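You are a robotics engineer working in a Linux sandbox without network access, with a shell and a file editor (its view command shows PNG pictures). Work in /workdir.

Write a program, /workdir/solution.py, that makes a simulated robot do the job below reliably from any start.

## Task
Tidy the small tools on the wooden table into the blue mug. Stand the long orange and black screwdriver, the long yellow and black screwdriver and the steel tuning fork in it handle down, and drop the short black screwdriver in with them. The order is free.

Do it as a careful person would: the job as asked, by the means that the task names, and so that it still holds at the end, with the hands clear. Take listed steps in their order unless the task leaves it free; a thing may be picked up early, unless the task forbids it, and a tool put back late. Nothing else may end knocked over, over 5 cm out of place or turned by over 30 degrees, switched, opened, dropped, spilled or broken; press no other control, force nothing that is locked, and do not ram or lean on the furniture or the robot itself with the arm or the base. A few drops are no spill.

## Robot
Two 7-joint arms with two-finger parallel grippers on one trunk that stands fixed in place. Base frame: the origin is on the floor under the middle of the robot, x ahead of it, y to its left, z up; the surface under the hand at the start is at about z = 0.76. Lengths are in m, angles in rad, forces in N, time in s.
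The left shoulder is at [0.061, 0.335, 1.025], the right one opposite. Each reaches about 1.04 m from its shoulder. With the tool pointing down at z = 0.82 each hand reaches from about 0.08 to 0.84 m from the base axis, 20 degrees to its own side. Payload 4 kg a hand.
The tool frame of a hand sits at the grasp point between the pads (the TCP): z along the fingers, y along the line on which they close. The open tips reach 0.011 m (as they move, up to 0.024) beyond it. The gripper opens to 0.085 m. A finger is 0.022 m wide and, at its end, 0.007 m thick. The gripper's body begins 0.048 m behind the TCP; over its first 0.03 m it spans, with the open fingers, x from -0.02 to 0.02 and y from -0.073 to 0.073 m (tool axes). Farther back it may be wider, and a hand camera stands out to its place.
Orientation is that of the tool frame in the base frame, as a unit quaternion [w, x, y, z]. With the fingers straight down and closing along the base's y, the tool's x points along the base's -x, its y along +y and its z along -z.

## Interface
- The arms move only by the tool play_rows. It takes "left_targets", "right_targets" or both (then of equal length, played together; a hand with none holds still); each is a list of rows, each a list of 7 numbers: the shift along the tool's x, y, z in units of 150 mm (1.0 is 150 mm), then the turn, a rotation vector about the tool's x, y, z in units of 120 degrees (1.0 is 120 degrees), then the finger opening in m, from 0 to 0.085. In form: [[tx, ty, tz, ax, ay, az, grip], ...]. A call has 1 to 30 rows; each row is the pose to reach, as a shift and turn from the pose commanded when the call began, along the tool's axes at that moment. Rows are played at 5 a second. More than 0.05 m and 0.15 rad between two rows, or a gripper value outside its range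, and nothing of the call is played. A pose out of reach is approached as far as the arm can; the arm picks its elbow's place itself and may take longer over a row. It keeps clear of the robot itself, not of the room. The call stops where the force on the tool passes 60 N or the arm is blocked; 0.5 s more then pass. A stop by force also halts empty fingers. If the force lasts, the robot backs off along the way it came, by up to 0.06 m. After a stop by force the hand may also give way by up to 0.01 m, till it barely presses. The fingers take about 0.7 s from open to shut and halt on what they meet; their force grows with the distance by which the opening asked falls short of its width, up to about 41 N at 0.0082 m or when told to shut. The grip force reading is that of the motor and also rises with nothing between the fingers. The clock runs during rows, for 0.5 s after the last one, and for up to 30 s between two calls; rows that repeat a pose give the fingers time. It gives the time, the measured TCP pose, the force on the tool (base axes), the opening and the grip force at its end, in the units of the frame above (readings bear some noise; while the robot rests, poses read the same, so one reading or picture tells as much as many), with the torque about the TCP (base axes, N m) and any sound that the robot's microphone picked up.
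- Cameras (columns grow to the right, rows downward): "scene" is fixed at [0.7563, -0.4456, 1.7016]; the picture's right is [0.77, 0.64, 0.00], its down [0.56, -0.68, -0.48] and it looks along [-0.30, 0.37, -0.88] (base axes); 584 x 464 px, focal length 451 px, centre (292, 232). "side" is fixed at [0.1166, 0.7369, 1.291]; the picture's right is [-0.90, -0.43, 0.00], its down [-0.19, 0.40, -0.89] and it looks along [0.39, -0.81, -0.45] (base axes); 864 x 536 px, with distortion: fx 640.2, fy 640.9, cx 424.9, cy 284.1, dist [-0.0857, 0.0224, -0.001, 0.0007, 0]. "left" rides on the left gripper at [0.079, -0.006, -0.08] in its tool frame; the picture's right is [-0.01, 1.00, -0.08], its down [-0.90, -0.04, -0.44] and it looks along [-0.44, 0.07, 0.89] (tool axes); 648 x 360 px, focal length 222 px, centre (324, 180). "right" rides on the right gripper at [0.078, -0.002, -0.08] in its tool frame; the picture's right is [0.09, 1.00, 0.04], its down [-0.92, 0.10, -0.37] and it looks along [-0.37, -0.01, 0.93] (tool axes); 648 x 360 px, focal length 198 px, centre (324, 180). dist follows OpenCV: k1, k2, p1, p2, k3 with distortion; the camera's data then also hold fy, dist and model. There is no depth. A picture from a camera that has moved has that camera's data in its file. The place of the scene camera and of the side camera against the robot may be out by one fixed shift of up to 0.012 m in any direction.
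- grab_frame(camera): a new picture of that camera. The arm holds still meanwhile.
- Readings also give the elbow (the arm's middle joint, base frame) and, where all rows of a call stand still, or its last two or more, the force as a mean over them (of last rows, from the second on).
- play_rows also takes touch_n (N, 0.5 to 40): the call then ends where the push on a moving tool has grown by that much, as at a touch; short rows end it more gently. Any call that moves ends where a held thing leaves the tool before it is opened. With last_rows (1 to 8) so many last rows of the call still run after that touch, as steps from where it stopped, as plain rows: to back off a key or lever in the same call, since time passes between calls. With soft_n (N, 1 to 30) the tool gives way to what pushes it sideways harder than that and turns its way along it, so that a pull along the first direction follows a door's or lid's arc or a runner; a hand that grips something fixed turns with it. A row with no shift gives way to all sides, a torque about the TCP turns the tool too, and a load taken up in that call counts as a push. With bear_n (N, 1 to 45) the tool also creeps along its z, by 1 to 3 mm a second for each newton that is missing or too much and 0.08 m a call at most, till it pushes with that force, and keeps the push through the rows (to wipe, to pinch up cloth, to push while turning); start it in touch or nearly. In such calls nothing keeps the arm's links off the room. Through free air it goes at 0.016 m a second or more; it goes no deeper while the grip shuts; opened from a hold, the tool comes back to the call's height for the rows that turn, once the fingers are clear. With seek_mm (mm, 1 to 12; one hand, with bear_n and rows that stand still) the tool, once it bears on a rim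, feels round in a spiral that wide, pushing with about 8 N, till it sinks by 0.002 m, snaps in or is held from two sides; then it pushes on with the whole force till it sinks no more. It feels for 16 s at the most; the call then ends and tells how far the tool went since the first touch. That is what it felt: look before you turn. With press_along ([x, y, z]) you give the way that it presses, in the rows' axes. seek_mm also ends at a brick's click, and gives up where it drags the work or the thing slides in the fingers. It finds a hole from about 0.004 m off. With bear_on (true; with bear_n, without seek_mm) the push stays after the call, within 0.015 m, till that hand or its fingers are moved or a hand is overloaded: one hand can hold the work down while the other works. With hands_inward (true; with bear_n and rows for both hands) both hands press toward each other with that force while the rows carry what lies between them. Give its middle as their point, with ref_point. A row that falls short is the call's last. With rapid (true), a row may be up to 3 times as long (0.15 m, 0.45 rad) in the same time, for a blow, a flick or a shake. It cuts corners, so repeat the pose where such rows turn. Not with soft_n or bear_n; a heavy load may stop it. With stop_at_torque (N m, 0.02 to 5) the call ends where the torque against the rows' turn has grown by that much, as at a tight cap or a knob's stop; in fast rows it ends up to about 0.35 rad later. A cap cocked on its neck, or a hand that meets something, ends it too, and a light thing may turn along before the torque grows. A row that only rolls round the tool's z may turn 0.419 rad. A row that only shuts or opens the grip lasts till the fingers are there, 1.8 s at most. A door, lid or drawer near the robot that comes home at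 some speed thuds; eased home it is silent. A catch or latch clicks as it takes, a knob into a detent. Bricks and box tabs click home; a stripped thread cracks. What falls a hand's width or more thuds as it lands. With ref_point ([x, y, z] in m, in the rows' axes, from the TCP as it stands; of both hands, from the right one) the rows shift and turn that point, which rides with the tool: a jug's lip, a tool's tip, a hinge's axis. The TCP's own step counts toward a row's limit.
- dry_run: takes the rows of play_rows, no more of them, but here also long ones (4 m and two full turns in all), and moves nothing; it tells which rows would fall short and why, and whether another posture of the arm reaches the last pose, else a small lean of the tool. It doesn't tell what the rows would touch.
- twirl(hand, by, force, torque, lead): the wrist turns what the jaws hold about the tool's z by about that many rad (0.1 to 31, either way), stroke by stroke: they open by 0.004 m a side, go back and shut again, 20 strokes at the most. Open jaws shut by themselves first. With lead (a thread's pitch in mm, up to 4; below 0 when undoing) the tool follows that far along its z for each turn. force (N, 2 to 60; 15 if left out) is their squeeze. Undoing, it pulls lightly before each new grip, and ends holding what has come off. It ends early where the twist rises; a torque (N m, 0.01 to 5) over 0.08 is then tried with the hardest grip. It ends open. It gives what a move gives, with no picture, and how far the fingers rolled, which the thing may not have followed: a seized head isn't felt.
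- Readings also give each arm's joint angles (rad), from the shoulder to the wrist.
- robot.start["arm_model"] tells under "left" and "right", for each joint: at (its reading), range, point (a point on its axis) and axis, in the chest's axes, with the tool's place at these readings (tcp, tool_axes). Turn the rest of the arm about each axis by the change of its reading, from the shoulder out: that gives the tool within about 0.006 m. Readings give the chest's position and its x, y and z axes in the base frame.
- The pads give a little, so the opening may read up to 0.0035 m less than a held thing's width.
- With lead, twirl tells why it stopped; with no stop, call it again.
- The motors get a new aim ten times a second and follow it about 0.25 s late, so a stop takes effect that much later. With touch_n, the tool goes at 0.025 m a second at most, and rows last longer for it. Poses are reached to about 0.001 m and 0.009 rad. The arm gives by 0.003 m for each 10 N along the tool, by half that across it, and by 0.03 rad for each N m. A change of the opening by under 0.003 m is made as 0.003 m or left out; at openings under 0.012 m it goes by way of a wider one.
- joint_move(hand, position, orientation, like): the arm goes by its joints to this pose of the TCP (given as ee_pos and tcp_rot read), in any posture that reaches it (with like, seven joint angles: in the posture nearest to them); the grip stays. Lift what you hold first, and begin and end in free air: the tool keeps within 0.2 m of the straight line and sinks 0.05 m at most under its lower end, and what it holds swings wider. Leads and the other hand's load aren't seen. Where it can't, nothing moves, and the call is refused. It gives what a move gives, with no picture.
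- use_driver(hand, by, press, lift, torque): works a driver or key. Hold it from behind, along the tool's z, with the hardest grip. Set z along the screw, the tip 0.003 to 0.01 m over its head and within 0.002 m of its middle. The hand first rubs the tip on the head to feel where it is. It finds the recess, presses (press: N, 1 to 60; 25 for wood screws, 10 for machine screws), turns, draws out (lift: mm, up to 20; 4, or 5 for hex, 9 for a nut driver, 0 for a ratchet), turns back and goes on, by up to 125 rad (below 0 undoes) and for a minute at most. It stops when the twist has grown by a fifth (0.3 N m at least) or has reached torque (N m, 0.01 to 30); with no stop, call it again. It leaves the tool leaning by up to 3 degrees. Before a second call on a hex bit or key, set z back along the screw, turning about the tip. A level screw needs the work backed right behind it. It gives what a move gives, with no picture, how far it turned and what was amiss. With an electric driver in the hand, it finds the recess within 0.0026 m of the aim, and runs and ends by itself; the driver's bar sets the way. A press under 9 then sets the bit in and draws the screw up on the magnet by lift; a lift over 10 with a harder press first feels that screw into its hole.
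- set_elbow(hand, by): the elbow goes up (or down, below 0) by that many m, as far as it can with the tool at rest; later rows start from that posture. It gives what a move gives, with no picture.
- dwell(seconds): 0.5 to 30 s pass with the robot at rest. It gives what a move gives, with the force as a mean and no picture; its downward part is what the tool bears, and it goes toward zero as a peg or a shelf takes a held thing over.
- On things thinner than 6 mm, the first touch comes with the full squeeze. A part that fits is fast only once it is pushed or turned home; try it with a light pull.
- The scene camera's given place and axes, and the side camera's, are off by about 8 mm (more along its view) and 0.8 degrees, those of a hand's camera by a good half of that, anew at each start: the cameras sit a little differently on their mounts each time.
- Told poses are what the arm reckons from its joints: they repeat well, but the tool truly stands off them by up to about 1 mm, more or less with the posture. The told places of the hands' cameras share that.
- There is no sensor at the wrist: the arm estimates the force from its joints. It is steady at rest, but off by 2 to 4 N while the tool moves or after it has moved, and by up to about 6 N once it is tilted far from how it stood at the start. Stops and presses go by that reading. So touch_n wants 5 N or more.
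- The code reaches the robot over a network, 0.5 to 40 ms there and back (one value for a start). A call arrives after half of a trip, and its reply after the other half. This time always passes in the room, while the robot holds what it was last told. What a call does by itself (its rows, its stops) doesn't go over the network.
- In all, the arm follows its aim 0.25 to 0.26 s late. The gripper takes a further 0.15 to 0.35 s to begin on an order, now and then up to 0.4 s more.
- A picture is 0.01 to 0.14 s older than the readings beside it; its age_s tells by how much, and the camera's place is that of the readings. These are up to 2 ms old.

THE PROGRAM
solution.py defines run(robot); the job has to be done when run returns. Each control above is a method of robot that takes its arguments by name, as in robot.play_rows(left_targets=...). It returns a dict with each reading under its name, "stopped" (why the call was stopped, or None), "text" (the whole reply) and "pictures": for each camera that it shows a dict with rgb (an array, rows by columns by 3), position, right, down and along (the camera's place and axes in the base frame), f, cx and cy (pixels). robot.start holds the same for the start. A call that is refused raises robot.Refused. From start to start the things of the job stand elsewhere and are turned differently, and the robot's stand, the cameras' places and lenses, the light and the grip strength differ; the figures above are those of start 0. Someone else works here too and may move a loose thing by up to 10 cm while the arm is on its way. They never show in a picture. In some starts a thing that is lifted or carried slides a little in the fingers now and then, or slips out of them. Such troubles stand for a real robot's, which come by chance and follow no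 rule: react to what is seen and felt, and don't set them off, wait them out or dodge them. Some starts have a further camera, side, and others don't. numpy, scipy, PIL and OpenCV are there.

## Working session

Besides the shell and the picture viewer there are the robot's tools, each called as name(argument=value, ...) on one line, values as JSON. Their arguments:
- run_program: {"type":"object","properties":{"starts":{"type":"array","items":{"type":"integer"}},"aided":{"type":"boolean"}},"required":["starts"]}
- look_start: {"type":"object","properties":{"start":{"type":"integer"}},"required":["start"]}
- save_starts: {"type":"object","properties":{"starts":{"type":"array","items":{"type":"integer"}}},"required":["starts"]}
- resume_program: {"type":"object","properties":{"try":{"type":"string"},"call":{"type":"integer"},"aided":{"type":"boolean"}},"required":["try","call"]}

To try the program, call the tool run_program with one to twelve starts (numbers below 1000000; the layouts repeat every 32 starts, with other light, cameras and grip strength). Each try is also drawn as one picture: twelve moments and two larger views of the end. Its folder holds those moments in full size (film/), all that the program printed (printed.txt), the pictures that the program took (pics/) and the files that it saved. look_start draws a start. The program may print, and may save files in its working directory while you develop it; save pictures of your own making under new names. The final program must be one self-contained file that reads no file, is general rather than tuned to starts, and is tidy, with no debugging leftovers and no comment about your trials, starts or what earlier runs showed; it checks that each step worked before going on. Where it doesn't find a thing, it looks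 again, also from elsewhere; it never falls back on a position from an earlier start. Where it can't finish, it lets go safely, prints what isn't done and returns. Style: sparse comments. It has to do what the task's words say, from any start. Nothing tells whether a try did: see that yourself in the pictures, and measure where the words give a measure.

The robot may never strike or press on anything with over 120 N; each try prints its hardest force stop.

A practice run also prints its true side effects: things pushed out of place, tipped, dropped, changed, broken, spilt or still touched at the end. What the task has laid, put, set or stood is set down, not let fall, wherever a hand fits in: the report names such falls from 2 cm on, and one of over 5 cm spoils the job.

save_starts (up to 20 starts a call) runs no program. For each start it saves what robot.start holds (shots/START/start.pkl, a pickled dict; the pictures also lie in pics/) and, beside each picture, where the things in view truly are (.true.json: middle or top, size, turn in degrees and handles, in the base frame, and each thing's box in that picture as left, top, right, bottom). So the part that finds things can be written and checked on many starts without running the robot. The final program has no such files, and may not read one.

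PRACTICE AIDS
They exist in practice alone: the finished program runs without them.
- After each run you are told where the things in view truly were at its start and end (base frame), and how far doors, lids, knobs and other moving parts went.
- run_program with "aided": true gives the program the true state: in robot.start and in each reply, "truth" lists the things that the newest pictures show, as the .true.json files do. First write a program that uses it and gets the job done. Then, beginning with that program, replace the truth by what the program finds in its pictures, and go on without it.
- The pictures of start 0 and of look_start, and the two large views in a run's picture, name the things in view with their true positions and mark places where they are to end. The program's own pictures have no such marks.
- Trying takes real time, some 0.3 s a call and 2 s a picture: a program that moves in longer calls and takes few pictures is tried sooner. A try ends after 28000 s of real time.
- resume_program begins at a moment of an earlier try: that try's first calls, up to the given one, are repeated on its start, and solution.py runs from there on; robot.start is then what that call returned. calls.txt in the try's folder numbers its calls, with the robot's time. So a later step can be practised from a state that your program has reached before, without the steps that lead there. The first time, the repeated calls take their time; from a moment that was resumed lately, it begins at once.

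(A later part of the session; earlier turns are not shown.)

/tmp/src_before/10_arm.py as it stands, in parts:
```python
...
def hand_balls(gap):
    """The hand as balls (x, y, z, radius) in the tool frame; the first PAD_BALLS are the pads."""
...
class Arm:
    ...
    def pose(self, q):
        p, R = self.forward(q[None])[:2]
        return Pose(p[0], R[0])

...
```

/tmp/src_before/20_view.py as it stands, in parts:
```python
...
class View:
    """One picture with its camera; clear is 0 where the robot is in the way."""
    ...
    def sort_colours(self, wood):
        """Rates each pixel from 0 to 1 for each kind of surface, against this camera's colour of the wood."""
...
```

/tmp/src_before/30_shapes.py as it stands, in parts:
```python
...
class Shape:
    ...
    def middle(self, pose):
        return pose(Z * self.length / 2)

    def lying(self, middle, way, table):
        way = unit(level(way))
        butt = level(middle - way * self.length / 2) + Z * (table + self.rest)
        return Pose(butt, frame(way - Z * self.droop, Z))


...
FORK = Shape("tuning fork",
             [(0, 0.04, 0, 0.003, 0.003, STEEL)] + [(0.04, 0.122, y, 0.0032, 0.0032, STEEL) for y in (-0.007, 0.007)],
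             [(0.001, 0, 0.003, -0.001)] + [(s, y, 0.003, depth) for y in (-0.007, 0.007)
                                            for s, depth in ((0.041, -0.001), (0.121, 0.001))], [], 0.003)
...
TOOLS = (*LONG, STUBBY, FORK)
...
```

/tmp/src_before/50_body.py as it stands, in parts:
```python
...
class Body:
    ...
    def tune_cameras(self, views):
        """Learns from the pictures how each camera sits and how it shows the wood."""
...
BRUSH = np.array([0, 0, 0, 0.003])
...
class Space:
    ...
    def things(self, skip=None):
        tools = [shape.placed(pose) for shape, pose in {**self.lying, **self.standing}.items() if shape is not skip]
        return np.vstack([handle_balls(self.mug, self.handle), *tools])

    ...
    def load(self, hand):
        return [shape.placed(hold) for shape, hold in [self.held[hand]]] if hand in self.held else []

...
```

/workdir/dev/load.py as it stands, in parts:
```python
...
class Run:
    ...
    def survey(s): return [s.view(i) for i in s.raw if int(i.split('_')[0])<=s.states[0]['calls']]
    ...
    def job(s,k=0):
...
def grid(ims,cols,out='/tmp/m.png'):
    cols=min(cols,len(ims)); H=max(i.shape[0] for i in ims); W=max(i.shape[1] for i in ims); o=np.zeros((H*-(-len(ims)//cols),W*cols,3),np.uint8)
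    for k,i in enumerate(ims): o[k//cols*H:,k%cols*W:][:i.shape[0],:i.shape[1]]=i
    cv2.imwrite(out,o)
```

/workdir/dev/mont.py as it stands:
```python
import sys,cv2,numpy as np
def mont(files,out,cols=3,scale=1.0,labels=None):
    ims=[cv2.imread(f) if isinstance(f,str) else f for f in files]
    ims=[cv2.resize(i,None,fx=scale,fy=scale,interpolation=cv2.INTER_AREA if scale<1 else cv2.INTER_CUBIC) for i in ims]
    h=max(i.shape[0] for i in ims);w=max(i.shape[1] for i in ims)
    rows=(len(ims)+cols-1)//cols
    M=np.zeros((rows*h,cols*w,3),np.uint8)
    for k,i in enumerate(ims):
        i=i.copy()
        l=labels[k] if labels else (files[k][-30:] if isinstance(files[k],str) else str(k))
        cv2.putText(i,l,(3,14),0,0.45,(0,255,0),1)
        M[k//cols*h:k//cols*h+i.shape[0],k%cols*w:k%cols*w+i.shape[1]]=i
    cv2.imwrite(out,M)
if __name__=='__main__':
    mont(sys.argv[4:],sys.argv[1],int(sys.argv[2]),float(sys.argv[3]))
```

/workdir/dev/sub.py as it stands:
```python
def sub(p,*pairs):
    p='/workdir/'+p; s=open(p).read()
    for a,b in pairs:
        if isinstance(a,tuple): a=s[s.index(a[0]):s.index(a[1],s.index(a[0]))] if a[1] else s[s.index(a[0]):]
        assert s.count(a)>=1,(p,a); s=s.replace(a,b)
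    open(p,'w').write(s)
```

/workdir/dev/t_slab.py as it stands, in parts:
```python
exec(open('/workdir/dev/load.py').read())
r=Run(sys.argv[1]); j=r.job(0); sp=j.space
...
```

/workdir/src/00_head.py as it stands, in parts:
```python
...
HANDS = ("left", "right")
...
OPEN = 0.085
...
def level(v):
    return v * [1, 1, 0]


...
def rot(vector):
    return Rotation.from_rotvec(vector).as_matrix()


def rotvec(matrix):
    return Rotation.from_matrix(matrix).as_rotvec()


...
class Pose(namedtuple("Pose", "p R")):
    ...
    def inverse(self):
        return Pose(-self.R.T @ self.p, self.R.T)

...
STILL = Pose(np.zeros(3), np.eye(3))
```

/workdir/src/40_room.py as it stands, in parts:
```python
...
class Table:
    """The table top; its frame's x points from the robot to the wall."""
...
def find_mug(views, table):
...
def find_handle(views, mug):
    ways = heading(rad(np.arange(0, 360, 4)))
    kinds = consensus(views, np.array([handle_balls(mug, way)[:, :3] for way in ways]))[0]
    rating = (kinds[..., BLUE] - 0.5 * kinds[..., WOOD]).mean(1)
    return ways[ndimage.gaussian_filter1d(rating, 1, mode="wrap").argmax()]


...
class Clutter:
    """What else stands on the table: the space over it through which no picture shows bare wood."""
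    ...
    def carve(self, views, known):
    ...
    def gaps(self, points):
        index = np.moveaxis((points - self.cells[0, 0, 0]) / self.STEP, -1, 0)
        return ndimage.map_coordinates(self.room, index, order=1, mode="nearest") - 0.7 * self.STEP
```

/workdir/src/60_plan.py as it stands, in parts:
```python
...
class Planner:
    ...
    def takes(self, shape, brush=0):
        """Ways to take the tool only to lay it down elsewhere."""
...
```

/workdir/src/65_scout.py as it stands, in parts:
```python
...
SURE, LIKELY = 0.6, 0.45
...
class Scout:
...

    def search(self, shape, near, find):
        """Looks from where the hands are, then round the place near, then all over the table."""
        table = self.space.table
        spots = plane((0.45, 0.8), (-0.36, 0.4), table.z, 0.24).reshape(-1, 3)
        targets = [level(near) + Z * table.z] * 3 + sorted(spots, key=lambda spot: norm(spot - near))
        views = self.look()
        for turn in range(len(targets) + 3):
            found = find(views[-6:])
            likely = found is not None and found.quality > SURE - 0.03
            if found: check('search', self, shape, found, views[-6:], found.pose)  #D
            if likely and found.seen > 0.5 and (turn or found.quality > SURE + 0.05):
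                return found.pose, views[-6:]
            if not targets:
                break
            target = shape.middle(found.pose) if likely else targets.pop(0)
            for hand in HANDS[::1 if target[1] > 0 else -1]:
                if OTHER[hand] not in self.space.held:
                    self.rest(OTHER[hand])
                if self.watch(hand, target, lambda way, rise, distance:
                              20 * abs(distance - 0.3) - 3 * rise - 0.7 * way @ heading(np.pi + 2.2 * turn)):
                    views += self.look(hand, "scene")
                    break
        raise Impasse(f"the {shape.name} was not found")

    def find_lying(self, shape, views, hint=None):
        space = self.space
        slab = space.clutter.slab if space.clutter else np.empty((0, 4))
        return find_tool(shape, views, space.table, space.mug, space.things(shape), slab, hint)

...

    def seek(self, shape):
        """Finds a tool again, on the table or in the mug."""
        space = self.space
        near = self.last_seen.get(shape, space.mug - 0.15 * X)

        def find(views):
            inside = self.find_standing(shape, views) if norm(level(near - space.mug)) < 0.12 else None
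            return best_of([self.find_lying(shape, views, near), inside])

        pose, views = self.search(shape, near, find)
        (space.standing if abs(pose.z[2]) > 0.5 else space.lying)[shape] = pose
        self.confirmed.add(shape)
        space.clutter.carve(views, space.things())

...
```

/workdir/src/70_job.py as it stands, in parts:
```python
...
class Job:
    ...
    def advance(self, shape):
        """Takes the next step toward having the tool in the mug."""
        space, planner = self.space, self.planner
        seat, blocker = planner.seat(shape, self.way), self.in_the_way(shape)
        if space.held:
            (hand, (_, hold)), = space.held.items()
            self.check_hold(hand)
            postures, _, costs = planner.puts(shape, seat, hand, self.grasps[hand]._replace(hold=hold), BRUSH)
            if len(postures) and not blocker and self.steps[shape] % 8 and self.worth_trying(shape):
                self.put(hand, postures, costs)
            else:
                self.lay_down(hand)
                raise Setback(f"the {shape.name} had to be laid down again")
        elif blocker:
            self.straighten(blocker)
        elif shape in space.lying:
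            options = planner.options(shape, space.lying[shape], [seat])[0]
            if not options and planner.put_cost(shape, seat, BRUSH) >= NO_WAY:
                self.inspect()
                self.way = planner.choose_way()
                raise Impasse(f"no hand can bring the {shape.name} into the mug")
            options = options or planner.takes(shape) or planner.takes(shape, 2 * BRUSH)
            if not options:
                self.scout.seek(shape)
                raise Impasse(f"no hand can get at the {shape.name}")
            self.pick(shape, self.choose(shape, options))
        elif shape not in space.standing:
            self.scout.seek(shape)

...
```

```bash
cd /workdir; cp dev/solution_045.py solution.py; head -40 runs/046_start407/log.txt | cut -c1-200; echo ======; grep -vE "candidates|route|lying|mug mug" runs/046_start454/log.txt | cut -c1-190 | head -90
```

```text
[16 15s]   candidates orange screwdriver [(0.73, 3.2, 0.33, True, 0.0)]
[16 15s]   candidates yellow screwdriver [(0.81, 1.8, 0.28, True, -0.0)]
[16 15s]   candidates short screwdriver [(0.84, 3.5, 0.54, True, -0.0), (0.41, 3.4, 0.21, True, 0.03), (0.44, 3.3, 0.2, True, 0.0)]
[16 15s]   candidates tuning fork [(0.78, 2.9, 0.75, True, 0.0), (0.78, 2.9, 0.31, True, 0.0), (0.49, 2.9, 0.31, True, -0.0), (0.47, 2.9, 0.27, True, 0.0)]
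[16 15s] ways [11.9013 12.2063  9.8985 11.0273 11.5279  8.8572  8.4808  8.3381  9.7588 10.8297 14.2168 11.5675 11.7817]
[16 15s] survey: table 0.7514 way 15.0 mug [ 0.5623 -0.0328  0.7514]
[16 15s] PICK tuning fork left 2.09 [-1.  0.  0.]
[22 56s] #1 lying tuning q 0.77 seen 0.95 d [ 0  0 -2] [0 0 0] ERR [1.5 0.3 0.3]
[25 61s] #2 lying tuning q 0.73 seen 1.00 d [0 0 0] [0 0 0] ERR [1.3 0.6 0.3]
[27 65s] touch [-0.0007 -0.0004 -0.0013] [-0.1, -0.5, 3.0]
[29 66s] #3 lying tuning q 0.71 seen 0.88 d [0 0 0] [0 0 0] ERR [1.6 0.5 0.5]
[30 68s] width 0.0199
[32 70s] PUT tuning fork
[32 70s]   route 6 [[59, 24, 10], [62, 26, 13], [63, 26, 15], [61, 20, 17], [57, 9, 18], [51, -4, 19]]
[44 95s] #4 held tuning q 0.60 seen 1.47 d [3 0 0] [ 0 -2  0] ERR [-1.1 -0.8  0.4]
[44 95s] #5 mug mug q 0.83 seen 0.50 d [ 1  0 -1] [0 0 0] ERR [ 1.  -0.5 -0.3]
[48 98s] #6 held tuning q 0.54 seen 1.31 d [-5  0  0] [0 2 0] ERR [ 1.3 -0.4  0.1]
[48 98s] #7 mug mug q 0.92 seen 0.39 d [ 0 -1  0] [0 0 0] ERR [ 0.4 -1.5  0.9]
[51 108s] down [ 0.0001 -0.      0.0015] [-1.8, 0.6, 0.3] 0.0199
[51 108s]   TRUE mug [0. 0. 0.] 0 | tuni [24  2 68] 82
[58 115s]   TRUE mug [0. 0. 0.] 0 | tuni [26  1 68] 80
[58 115s] #8 mug mug q 0.77 seen 1.21 d [1 1 0] [0 0 0] ERR [1.6 0.1 0.3]
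[58 115s] #9 standing tuning q 0.75 seen 1.14 d [-2  0 -2] [-1 -1 -7] ERR [ 2.1  0.3 -1.8] AT [[20, 1, 21], [31, 1, 94]]
[58 115s]   leeway orange screwdriver [4]
[58 115s] PICK orange screwdriver left 0.96 [-0.9848  0.     -0.1736]
[66 135s] #10 lying orange q 0.81 seen 1.22 d [0 0 1] [0 0 0] H [ 0  1 47]
[69 140s] #11 lying orange q 0.81 seen 0.95 d [ 1  0 -1] [0 0 0] H [ 0  1 48]
[72 143s] #12 lying orange q 0.82 seen 0.76 d [0 0 0] [0 0 0] H [ 0  1 48]
[73 145s] width 0.0061
[75 148s]   leeway orange screwdriver [4]
[75 148s] PUT orange screwdriver
[76 149s]   route 5 [[47, 15, 11], [47, 21, 15], [48, 20, 18], [48, 11, 20], [49, -3, 23]]
[86 169s] #13 held orange q 0.87 seen 1.44 d [ 0 -1 -1] [0 0 0] H [ 0  0 49]
[86 169s] #14 mug mug q 0.84 seen 0.66 d [-2  0  0] [0 0 0] ERR [-0.4 -0.3  0.6]
[86 169s] #15 standing tuning q 0.73 seen 0.58 d [-3  0 -1] [0 3 3] ERR [ 2.8  0.3 -2.5] AT [[24, 1, 20], [32, 1, 94]]
[86 169s]   leeway orange screwdriver [5]
[90 171s] #16 held orange q 0.90 seen 1.28 d [0 0 0] [ 0 -1  0] H [ 2  0 49]
[90 171s] #17 mug mug q 0.89 seen 0.65 d [-1 -1  0] [0 0 0] ERR [-0.5 -0.9  0.2]
[90 171s]   leeway orange screwdriver [6]
[93 181s] down [ 0.0003 -0.     -0.0019] [-1.3, 0.4, -0.2] 0.0061
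======
[16 14s] ways [216.8038  67.7756  63.7739  66.4542 216.8038 165.4419   4.8764   4.5483   5.0221   5.187    4.912    4.3358   4.5144]
[16 14s] survey: table 0.7654 way 75.0 mug [0.572  0.1707 0.7654]
[16 14s] PICK tuning fork right 1.95 [-1.  0.  0.]
[28 68s] SETBACK the tuning fork is not where it was
[31 68s] #3 search tuning q 0.79 seen 1.48 d [0 0 0] [0 0 0] ERR [-0.6  0.4  0.1]
[31 68s] PICK tuning fork right 2.23 [-1.  0.  0.]
[40 82s] touch [-0.0005  0.0004 -0.001 ] [0.1, -0.6, 0.5]
[43 84s] width 0.0202
[45 88s] PUT tuning fork
[55 103s] #7 held tuning q 0.50 seen 1.64 d [-6  0 -1] [0 2 0] ERR [-0.   0.9 -1.2]
[59 106s] #9 held tuning q 0.44 seen 1.59 d [ 1 -1  1] [0 1 0] ERR [0.5 0.3 0.1]
[62 116s] down [-0.0001  0.0004  0.0002] [0.7, -0.2, 0.2] 0.0202
[62 116s]   TRUE mug [0. 0. 0.] 0 | tuni [24  4 68] 84
[69 122s]   TRUE mug [0. 0. 0.] 0 | tuni [27  2 68] 81
[69 122s] #12 standing tuning q 0.79 seen 1.14 d [-2  0  5] [-2  0 -2] ERR [0.  0.8 0.8] AT [[22, 2, 24], [32, 1, 97]]
[69 122s]   leeway orange screwdriver [4]
[69 122s] PICK orange screwdriver right 0.84 [-0.9848  0.     -0.1736]
[83 149s] width 0.0061
[85 150s] STOPPED play_rows stopped in row 1 (right hand): the held thing left the tool; the comma [(0.0853, 0.2, [0.3001, 0.3702, 1.1549]), (0.0, 16.8, [0.3359, 0.1399, 0.8267])]
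[85 150s] SETBACK stopped in row 1 (right hand): the held thing left the tool; the commanded pose is now the measured one
[85 150s]   leeway orange screwdriver [4]
[85 150s] SETBACK the orange screwdriver slipped out of the fingers
[85 150s]   leeway orange screwdriver [4]
[88 150s] #16 search orange q 0.78 seen 1.23 d [0 0 0] [0 0 0] H [ 0  1 47]
[88 150s]   leeway orange screwdriver [4]
[88 150s] PICK orange screwdriver right 0.86 [-0.9848  0.     -0.1736]
[99 167s] width 0.0061
[101 172s]   leeway orange screwdriver [4]
[101 172s] PUT orange screwdriver
[110 189s] #20 held orange q 0.91 seen 1.35 d [-1 -1  0] [0 0 0] H [ 0  0 48]
[110 189s] #22 standing tuning q 0.75 seen 0.42 d [-1  0 -2] [1 0 9] ERR [-0.9  1.7 -0.8] AT [[22, 2, 22], [32, 2, 96]]
[110 189s]   leeway orange screwdriver [3]
[114 192s] #23 held orange q 0.92 seen 1.47 d [1 0 0] [0 0 0] H [ 1  0 48]
[114 192s]   leeway orange screwdriver [3]
[117 201s] down [ 0.0011 -0.0007 -0.0021] [3.0, -1.8, -4.1] 0.0061
[118 202s]   TRUE mug [-5.  2.  0.] 1 | cros [ 8 15 53] [ 12  19 109] 95 | tuni [28  0 68] 84
[125 208s]   TRUE mug [-5.  1.  0.] 0 | cros [ 8 13 52] [ 12  13 109] 93 | tuni [28 -1 68] 84
[125 208s] #26 standing orange q 0.62 seen 1.11 d [0 4 0] [1 1 0] H [ 1 -1 47] AT [[9, 10, 21], [9, 14, 95]]
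[125 208s] #27 standing tuning q 0.74 seen 0.71 d [ 3 -4  2] [-2  0 -3] ERR [-1.1 -1.8  1.3] AT [[20, 1, 24], [31, -2, 98]]
[125 208s]   leeway yellow screwdriver [19, -4]
[125 208s] PICK yellow screwdriver right 0.75 [-0.9848  0.     -0.1736]
[139 231s] width 0.0061
[141 234s]   leeway yellow screwdriver [19, -4]
[141 234s] PUT yellow screwdriver
[149 245s] #31 held yellow q 0.87 seen 1.49 d [ 1  0 -3] [0 0 0] H [-1  1 49]
[149 245s] #33 standing orange q 0.75 seen 0.67 d [ 0 -5  0] [-4  0  0] H [ 1  1 47] AT [[9, 14, 21], [8, 14, 95]]
[149 245s] #34 standing tuning q 0.71 seen 0.48 d [-3  0  1] [1 2 5] ERR [-1.9 -0.5  1.7] AT [[22, 1, 25], [30, 0, 98]]
[149 245s]   leeway yellow screwdriver [18, -1]
[153 248s] #35 held yellow q 0.86 seen 1.45 d [-3  0  0] [0 1 0] H [ 2  0 47]
[153 248s]   leeway yellow screwdriver [18, -1]
[155 257s] down [0.0002 0.0002 0.0042] [1.6, -0.7, -4.0] 0.0061
[156 260s]   TRUE mug [-7.  5. -4.] 4 | cros [ 9 15 57] [ 16  20 113] 98 | flat [ -5 -16  64] [  8 -19 123] 78 | tuni [28  0 73] 82
[163 266s]   TRUE mug [-4.  3.  0.] 0 | cros [ 7 16 52] [ 11  17 109] 93 | flat [ -3 -16  55] [  6 -23 114] 83 | tuni [27  2 68] 85
[163 266s] #38 standing yellow q 0.69 seen 1.24 d [-5  1 -2] [-2  4  0] H [ 1  1 47] AT [[-9, -14, 24], [7, -21, 96]]
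[163 266s] #39 standing orange q 0.72 seen 1.28 d [1 1 0] [ 1 -1  0] H [-1  0 46] AT [[6, 14, 21], [6, 15, 95]]
[163 266s] #40 standing tuning q 0.64 seen 0.76 d [-4  3 -1] [2 1 0] ERR [ 1.1 -0.1  0.8] AT [[23, 0, 24], [30, 1, 97]]
[163 266s]   leeway short screwdriver [25, -4, -3]
[163 266s] PICK short screwdriver right 0.87 [-0.9613  0.      0.2756]
[177 295s] width 0.036
[179 297s]   leeway short screwdriver [25, -4, -3]
[179 297s] PUT short screwdriver
[181 303s] STOPPED joint_move stopped (right hand): the held thing left the tool; the commanded pose [(0.0853, 0.1, [0.3001, 0.3698, 1.1548]), (0.0, 15.5, [0.4825, -0.0743, 0.9269])]
[181 303s] SOUND heard: thud
[181 303s] SETBACK stopped (right hand): the held thing left the tool; the commanded pose is now the measured one
[181 303s]   leeway short screwdriver [25, -4, -3]
[181 303s] SETBACK the short screwdriver slipped out of the fingers
[181 303s]   leeway short screwdriver [25, -4, -3]
[184 303s] #44 search short  q 0.80 seen 0.50 d [0 0 0] [0 0 0] H [ 0 -1 20]
[184 303s]   leeway short screwdriver [25, -4, -3]
[184 303s] PICK short screwdriver right 0.91 [-0.9613  0.      0.2756]
[197 327s] width 0.0356
[199 332s]   leeway short screwdriver [25, -4, -3]
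[199 332s] PUT short screwdriver
[201 337s] STOPPED joint_move stopped (right hand): the held thing left the tool; the commanded pose [(0.0853, 0.1, [0.3001, 0.3697, 1.1548]), (0.0011, 2.1, [0.4897, -0.0165, 0.9572])]
[201 337s] SOUND heard: thud
[201 337s] SETBACK stopped (right hand): the held thing left the tool; the commanded pose is now the measured one
[201 337s]   leeway short screwdriver [25, -4, -3]
[201 337s] SETBACK the short screwdriver slipped out of the fingers
[201 337s]   leeway short screwdriver [25, -4, -3]
[204 337s] #48 search short  q 0.90 seen 0.63 d [0 0 0] [0 0 0] H [ 0  0 20]
[204 337s]   leeway short screwdriver [25, -4, -3]
[204 337s] PICK short screwdriver right 1.31 [-0.9728  0.2068  0.1045]
[216 358s] width 0.0338
[217 359s] STOPPED play_rows stopped in row 3 (right hand): the held thing left the tool; the comma [(0.0853, 0.0, [0.3001, 0.3698, 1.1548]), (0.0212, 1.5, [0.5201, 0.0033, 0.8309])]
[217 359s] SETBACK stopped in row 3 (right hand): the held thing left the tool; the commanded pose is now the measured one
[217 359s]   leeway short screwdriver [25, -4, -3]
[217 359s] SETBACK the short screwdriver slipped out of the fingers
[217 359s]   leeway short screwdriver [25, -4, -3]
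[220 359s] #52 search short  q 0.60 seen 1.33 d [0 0 0] [0 0 0] H [ 1 -1 20]
[225 372s] #53 search short  q 0.73 seen 2.20 d [0 0 0] [0 0 0] H [ 0  0 20]
```

```bash
cd /workdir; sed -n 14,40p runs/045_start407/calls.txt | tr '\n' ';'; echo; ls runs/045_start407/pics/*.png | xargs -n1 basename | head -36 | tr '\n' ' '; cat >> dev/load.py <<'EOF'
def swapped_survey(devrun,name):
    r=Run(devrun); V=[]
    for i,(_,cam,meta,png,balls) in r.raw.items():
        if int(i.split('_')[0])<=r.states[0]['calls']:
            d=f'/workdir/runs/{name}/pics/{i}'; m=dict(meta); m.update({k:v for k,v in json.load(open(d+'.json')).items() if k in meta}); m['rgb']=cv2.imread(d+'.png')[...,::-1]
            V.append(View(cam,m,balls,STILL))
    return r,V
import json
EOF
cat > /tmp/t.py <<'EOF'
exec(open('/workdir/dev/load.py').read())
r,V=swapped_survey('046_start407','045_start407'); j=r.job(0); b=j.body; b.woods={}; b.tune_cameras(V)
table=Table(V); mug=find_mug(V,table); place=level(mug.pose.p)+Z*table.z
sp=j.space; sp.table,sp.mug,sp.handle=table,place,find_handle(V,place); sp.lying={}; sp.clutter=None
for s in TOOLS:
    f=j.scout.find_lying(s,V); print(s.name,f.quality,s.middle(f.pose),f.pose.z)
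    if f.quality>SURE: sp.lying[s]=f.pose
old=r.job(0).space.clutter
sp.clutter=Clutter(V,table,place,sp.things())
print(len(j.planner.takes(FORK)),len(j.planner.takes(FORK,2*BRUSH)), sp.gaps(sp.lying[FORK](FORK.balls[:,:3]),FORK).round(3))
ims=[]
for c in old,sp.clutter:
    h=(c.room==0).sum(2); im=cv2.applyColorMap(np.uint8(h*14),cv2.COLORMAP_JET)
    for s,P in sp.lying.items():
        for p in (P(s.balls[:,:3])-c.cells[0,0,0])/.01: im[int(round(p[0])),int(round(p[1]))]=255
    ims.append(cv2.resize(im[::-1,::-1],None,fx=4,fy=4,interpolation=0))
grid(ims,2)
EOF
python3 /tmp/t.py
```

```text
14 14.8 s play_rows;15 14.9 s grab_frame;16 15.0 s grab_frame;17 48.1 s joint_move;18 51.3 s joint_move;19 55.5 s joint_move;20 56.4 s play_rows;21 56.4 s grab_frame;22 56.6 s grab_frame;23 58.0 s play_rows;24 61.4 s play_rows;25 61.4 s grab_frame;26 62.3 s play_rows;27 64.1 s play_rows;28 64.1 s grab_frame;29 64.2 s grab_frame;30 64.4 s grab_frame;31 66.3 s grab_frame;32 66.5 s grab_frame;33 66.6 s grab_frame;34 68.5 s grab_frame;35 68.6 s grab_frame;36 68.7 s grab_frame;37 70.8 s grab_frame;38 71.0 s grab_frame;39 71.1 s grab_frame;40 75.5 s joint_move;
000_left.png 000_right.png 000_scene.png 000_side.png 002_left.png 003_right.png 004_scene.png 006_left.png 007_right.png 010_left.png 011_right.png 013_left.png 014_right.png 017_left.png 018_right.png 025_left.png 026_scene.png 029_left.png 033_left.png 034_right.png 035_scene.png 036_left.png 037_right.png 038_scene.png 039_left.png 040_right.png 041_scene.png 042_left.png 043_right.png 044_scene.png 049_left.png 050_scene.png 053_left.png 057_left.png 073_left.png 074_right.png xargs: basename: terminated by signal 13
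Traceback (most recent call last):
  File "/tmp/t.py", line 2, in <module>
    r,V=swapped_survey('046_start407','045_start407'); j=r.job(0); b=j.body; b.woods={}; b.tune_cameras(V)
        ~~~~~~~~~~~~~~^^^^^^^^^^^^^^^^^^^^^^^^^^^^^^^
  File "<string>", line 100, in swapped_survey
FileNotFoundError: [Errno 2] No such file or directory: '/workdir/runs/045_start407/pics/009_left.json'
```

View /tmp/m.png

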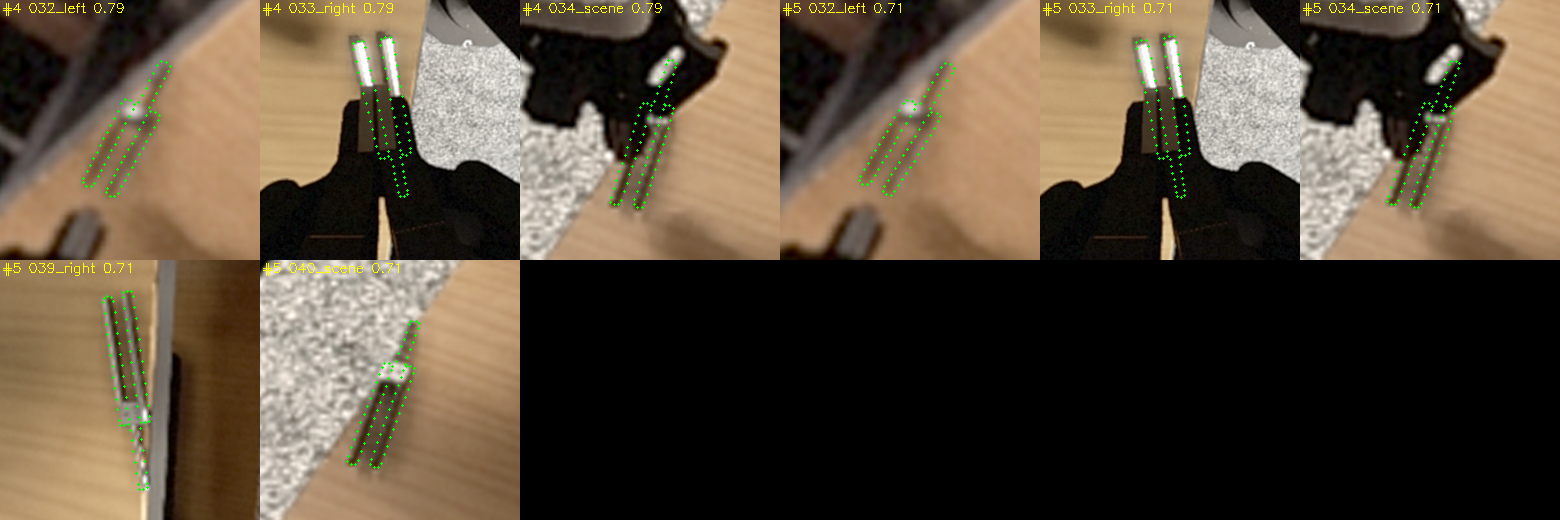

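```bash
cd /workdir; cat > /tmp/t.py <<'EOF'
exec(open('/workdir/dev/load.py').read())
r=Run('046_start407'); j=r.job(0); sp=j.space; st=r.states[0]
sp.clutter=Clutter(r.survey(),sp.table,sp.mug,sp.things())
def pv(name,run='045_start407'):
    d=f'/workdir/runs/{run}/pics/'+name; cam=name.split('_')[1]; m=json.load(open(d+'.json')); m['rgb']=cv2.imread(d+'.png')[...,::-1]
    b=np.array([[0,0,3.,.01]])
    if cam in HANDS:
        H=Pose(np.array(m['position']),rot(rotvec(np.column_stack([m[k] for k in ('right','down','along')]))))@j.scout.mounts[cam].inverse(); hb=hand_balls(OPEN); b=np.c_[H(hb[:,:3]),hb[:,3]]
    v=View(cam,m,b,Pose(*st['offsets'][cam])); v.sort_colours(st['woods'][cam]); v.ident=name; return v
V=[pv(n) for n in ('033_left','034_right','035_scene')]
f=j.scout.find_lying(FORK,V,FORK.middle(sp.lying[FORK])); print(f.quality,FORK.middle(f.pose),f.pose.z); sp.lying[FORK]=f.pose
sp.clutter.carve(V,sp.things())
print(len(j.planner.takes(FORK)),len(j.planner.takes(FORK,2*BRUSH)), sp.gaps(sp.lying[FORK](FORK.balls[:,:3]),FORK).round(3))
c=sp.clutter
h=(c.room==0).sum(2); im=cv2.applyColorMap(np.uint8(h*14),cv2.COLORMAP_JET)
for s,P in sp.lying.items():
    for p in (P(s.balls[:,:3])-c.cells[0,0,0])/.01: im[int(round(p[0])),int(round(p[1]))]=255
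sc=V[2].rgb[...,::-1].copy()
grid([cv2.imread('/workdir/runs/045_start407/pics/026_scene.png'),sc,V[0].rgb[...,::-1],cv2.resize(im[::-1,::-1],None,fx=4,fy=4,interpolation=0)],2)
EOF
python3 /tmp/t.py
```

```text
  candidates tuning fork [(0.65, 1.1, 0.77, True, -0.0), (0.5, 1.2, 0.53, True, -0.0), (0.65, 1.1, 0.52, True, 0.0), (0.5, 1.2, 0.44, True, 0.0), (0.5, 1.2, 0.35, True, -0.0), (0.35, 0.8, 0.34, True, 0.0)]
0.6495540105172445 [0.671 0.283 0.755] [ 0.728 -0.685 -0.   ]
0 0 [0.042 0.039 0.038 0.036 0.033 0.032 0.026 0.027 0.029 0.03  0.032 0.033 0.036 0.04  0.044 0.049 0.054 0.06  0.038 0.038 0.04  0.042 0.044 0.045 0.047 0.05  0.054 0.058 0.063 0.067]
```

View /tmp/m.png

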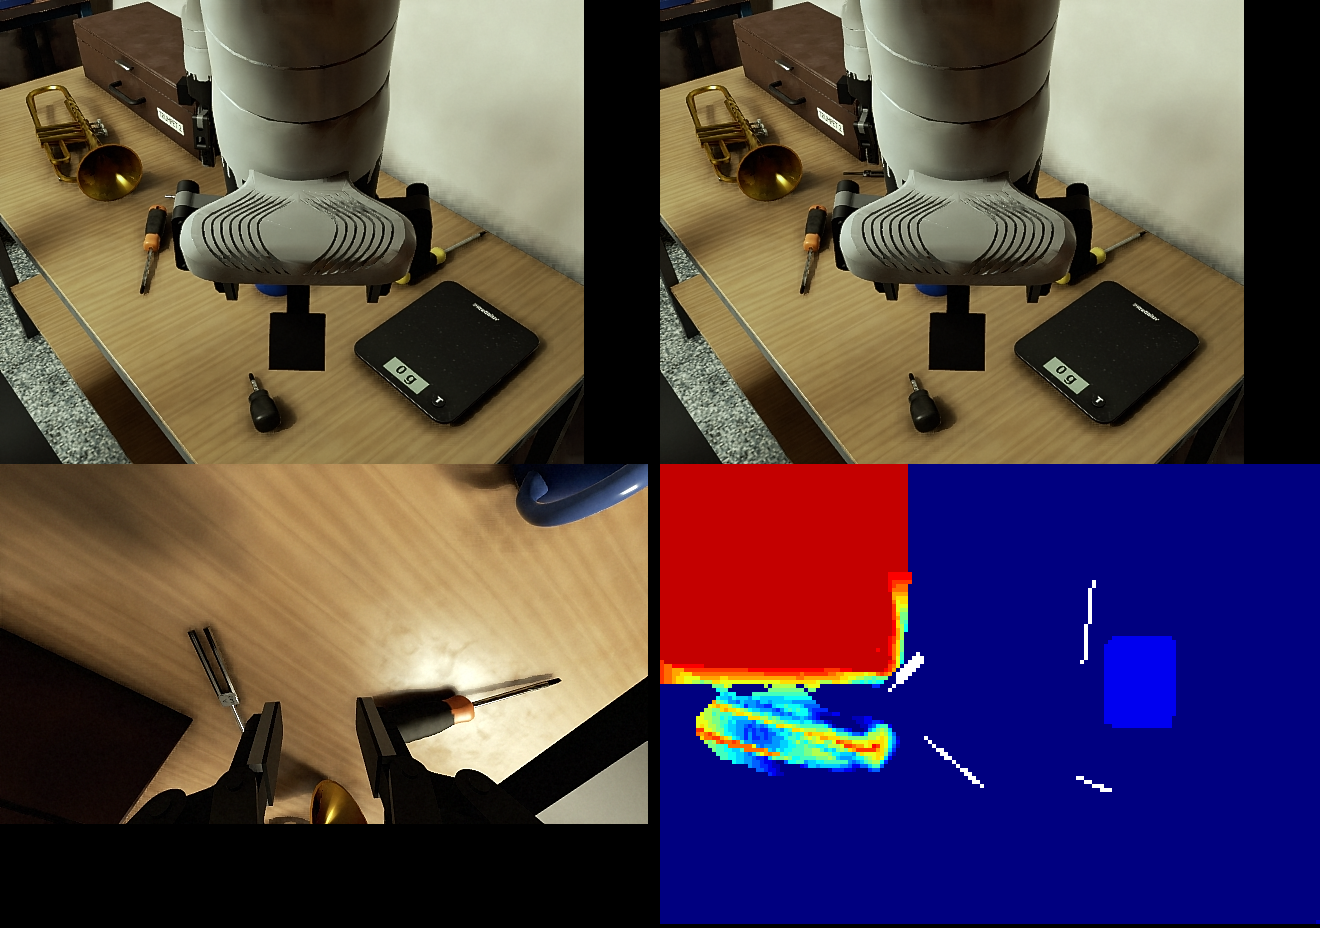

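```bash
cd /workdir; sed -i '/^c=sp.clutter/,$d' /tmp/t.py; cp /tmp/t.py dev/t_407.py; cat >> /tmp/t.py <<'EOF'
print({k:v for k,v in r.states[-1]['truth'].items() if 'case' in k})
print(sp.table.z)
names=sorted([f.split('/')[-1][:-4] for f in glob.glob('/workdir/runs/045_start407/pics/*.png')],key=lambda n:int(n.split('_')[0]))
P=sp.lying[FORK]; probe=np.array([P(.11*Z)+Z*h for h in (.03,.08,.12,.16,.2)])
print(sp.clutter.gaps(probe))
for n in names[18:110]:
    if 'side' in n or 'scene' in n: continue
    v=pv(n); g=sp.clutter.gaps(probe); sp.clutter.carve([v],sp.things()); g2=sp.clutter.gaps(probe)
    if abs(g-g2).max()>.001: print(n,v.pose.p,v.pose.z,g2,len(j.planner.takes(FORK)),len(j.planner.takes(FORK,2*BRUSH)))
EOF
python3 /tmp/t.py; grep -l "trumpet case" shots/*/pics/*.true.json | head -3; python3 - <<'EOF'
import json,glob
n=0
for f in sorted(glob.glob('/workdir/shots/*/pics/*.true.json')):
    d=json.load(open(f)); L=d if isinstance(d,list) else d.get('things',d)
    for t in L:
        if 'case' in t['name'] and n<4: print(f,t); n+=1
EOF
awk '{print $1,$2,$4}' runs/045_start407/calls.txt | sed -n 60,200p | sed 's/joint_move/J/;s/play_rows/P/;s/grab_frame/g/' | awk '{printf "%s%s", ($1%10==0? " ["$1" "$2"]":""), $3}'
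```

```text
  candidates tuning fork [(0.65, 1.1, 0.77, True, -0.0), (0.5, 1.2, 0.53, True, -0.0), (0.65, 1.1, 0.52, True, 0.0), (0.5, 1.2, 0.44, True, 0.0), (0.5, 1.2, 0.35, True, -0.0), (0.35, 0.8, 0.34, True, 0.0)]
0.6495540105172445 [0.671 0.283 0.755] [ 0.728 -0.685 -0.   ]
0 0 [0.042 0.039 0.038 0.036 0.033 0.032 0.026 0.027 0.029 0.03  0.032 0.033 0.036 0.04  0.044 0.049 0.054 0.06  0.038 0.038 0.04  0.042 0.044 0.045 0.047 0.05  0.054 0.058 0.063 0.067]
{'trumpet case lid': {'name': 'trumpet case lid', 'centre': [0.793, 0.604, 0.889], 'handles': [[0.68, 0.608, 0.875]], 'moves': 'turns', 'axis': [0.04, 1.0, 0.0], 'pivot': [0.9, 0.6, 0.856], 'now': -0.0, 'shut_open': [0.0, 92.0]}, 'trumpet case': {'name': 'trumpet case', 'centre': [0.777, 0.604, 0.804], 'size': [0.54, 0.244, 0.105], 'yaw': -92.0, 'tilt': 0, 'foot_top_z': [0.751, 0.856], 'handles': [[0.659, 0.608, 0.811]]}, 'trombone case': {'name': 'trombone case', 'centre': [0.597, 0.25, 0.331], 'size': [0.9, 0.337, 0.24], 'yaw': -92.0, 'tilt': 0, 'foot_top_z': [0.211, 0.451]}, 'clarinet case': {'name': 'clarinet case', 'centre': [0.493, -1.009, 1.076], 'size': [0.36, 0.297, 0.11], 'yaw': 177.0, 'tilt': 0, 'foot_top_z': [1.021, 1.131]}}
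0.7514306059948065
[0.049 0.033 0.033 0.034 0.049]
191_left [0.55  0.28  1.012] [ 0.419 -0.009 -0.908] [0.053 0.043 0.034 0.033 0.048] 4 4
shots/1/pics/000_left.true.json
shots/1/pics/000_right.true.json
shots/1/pics/000_scene.true.json
/workdir/shots/1/pics/000_left.true.json {'name': 'trumpet case lid', 'centre': [0.654, 0.621, 0.893], 'handles': [[0.541, 0.607, 0.879]], 'moves': 'turns', 'axis': [-0.12, 0.99, 0.0], 'pivot': [0.761, 0.633, 0.86], 'now': -0.0, 'shut_open': [0.0, 92.0], 'box': [359, 225, 648, 353]}
/workdir/shots/1/pics/000_right.true.json {'name': 'trumpet case lid', 'centre': [0.654, 0.621, 0.893], 'handles': [[0.541, 0.607, 0.879]], 'moves': 'turns', 'axis': [-0.12, 0.99, 0.0], 'pivot': [0.761, 0.633, 0.86], 'now': -0.0, 'shut_open': [0.0, 92.0], 'box': [561, 241, 648, 334]}
/workdir/shots/1/pics/000_scene.true.json {'name': 'trumpet case lid', 'centre': [0.654, 0.621, 0.893], 'handles': [[0.541, 0.607, 0.879]], 'moves': 'turns', 'axis': [-0.12, 0.99, 0.0], 'pivot': [0.761, 0.633, 0.86], 'now': -0.0, 'shut_open': [0.0, 92.0], 'box': [119, 56, 243, 175]}
/workdir/shots/1/pics/000_side.true.json {'name': 'trumpet case lid', 'centre': [0.654, 0.621, 0.893], 'handles': [[0.541, 0.607, 0.879]], 'moves': 'turns', 'axis': [-0.12, 0.99, 0.0], 'pivot': [0.761, 0.633, 0.86], 'now': -0.0, 'shut_open': [0.0, 92.0], 'box': [121, 464, 422, 561]}
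 [60 112.5]JJgggPgggP [70 127.2]PPPPPPPggg [80 136.6]gggggggggJ [90 150.2]JJJJJPggPP [100 171.2]gPPgPPPJJJ [110 190.8]PPPPJJJPJJ [120 216.8]JPggPPgPPg [130 227.8]PPPJJJJJJJ [140 254.1]gggPgggPPP [150 268.0]PPPPPggggg [160 276.7]gJJJJJJJgg [170 302.2]JJJJPggPPg [180 321.4]PPPgPPPggg [190 334.4]JJJJPggPPg [200 353.4]P
```

```bash
cd /workdir; cat > /tmp/e.py <<'EOF'
exec(open('/workdir/dev/sub.py').read())
sub('src/65_scout.py',('def search(self, shape, near, find):','def search(self, shape, near, find, sides=0):'),
('if likely and found.seen > 0.5 and (turn or found.quality > SURE + 0.05):','if likely and found.seen > 0.5 and turn >= max(sides, found.quality < SURE + 0.05):'),
('''    def seek(self, shape):
        """Finds a tool again, on the table or in the mug."""''','''    def seek(self, shape, sides=0):
        """Finds a tool again, on the table or in the mug; each side that it is seen from shows more room round it."""'''),
('self.search(shape, near, find)','self.search(shape, near, find, sides)'))
sub('src/70_job.py',('''                self.scout.seek(shape)
                raise Impasse''','''                self.scout.seek(shape, sides=3)
                raise Impasse'''))
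EOF
grep -q "sides=3" src/70_job.py || python3 /tmp/e.py
python3 dev/mugfilm.py 045_start454 "[0.571,0.17,0.86]" 0 999 230; awk '{print $1,$2,$4}' runs/045_start454/calls.txt | sed 's/joint_move/J/;s/play_rows/P/;s/grab_frame/g/' | awk '{printf "%s%s", ($1%10==0? " ["$1" "$2"]":""), $3}'
```

```text
54
PgggPggPg [10 8.1]gPggPggJJJ [20 59.0]JPggPPgPPP [30 69.5]gPPPJJgggJ [40 85.5]PggPPgPPPg [50 96.6]PPPJJJJJJJ [60 114.6]gggPgggPPP [70 129.2]PPPPgggJJJ [80 148.7]JPggPPgPPg [90 159.4]PPPJJJJJgg [100 179.3]gPgggPPPPP [110 197.0]PPgggJJJJJ [120 210.0]gggPPPPPPP [130 225.0]PgggJJJJPg [140 237.1]gPPgPPgPPP [150 252.0]JJJJJgggJJ [160 279.4]JJJPPPPJJJ [170 301.4]JJJJgggPPP [180 316.8]PPPPgggJJJ [190 339.8]JPggPPgPPg [200 350.1]PPPJJPPPPJ [210 380.2]PggPPgPPgP [220 391.1]PPgggJPggP [230 405.8]PgPPgPPPJP [240 424.3]JJJJgggPgg [250 434.4]gPPPPPPPPP [260 455.9]PgggJJJJJJ [270 477.0]JJJJJPgggP [280 498.0]PPPPPPPggg [290 511.9]JJJJJJJJgg [300 536.0]gPPPPPPPPg [310 551.5]ggJJJJJJJJ [320 571.9]gggPPPPPPP [330 586.6]PgggJJJJPg [340 599.9]gPPgPPgPPP [350 615.0]JJJJJJgggP [360 628.3]gggPPPPPPP [370 642.6]PPgggPPPPg [380 656.6]ggJJJJJP
```

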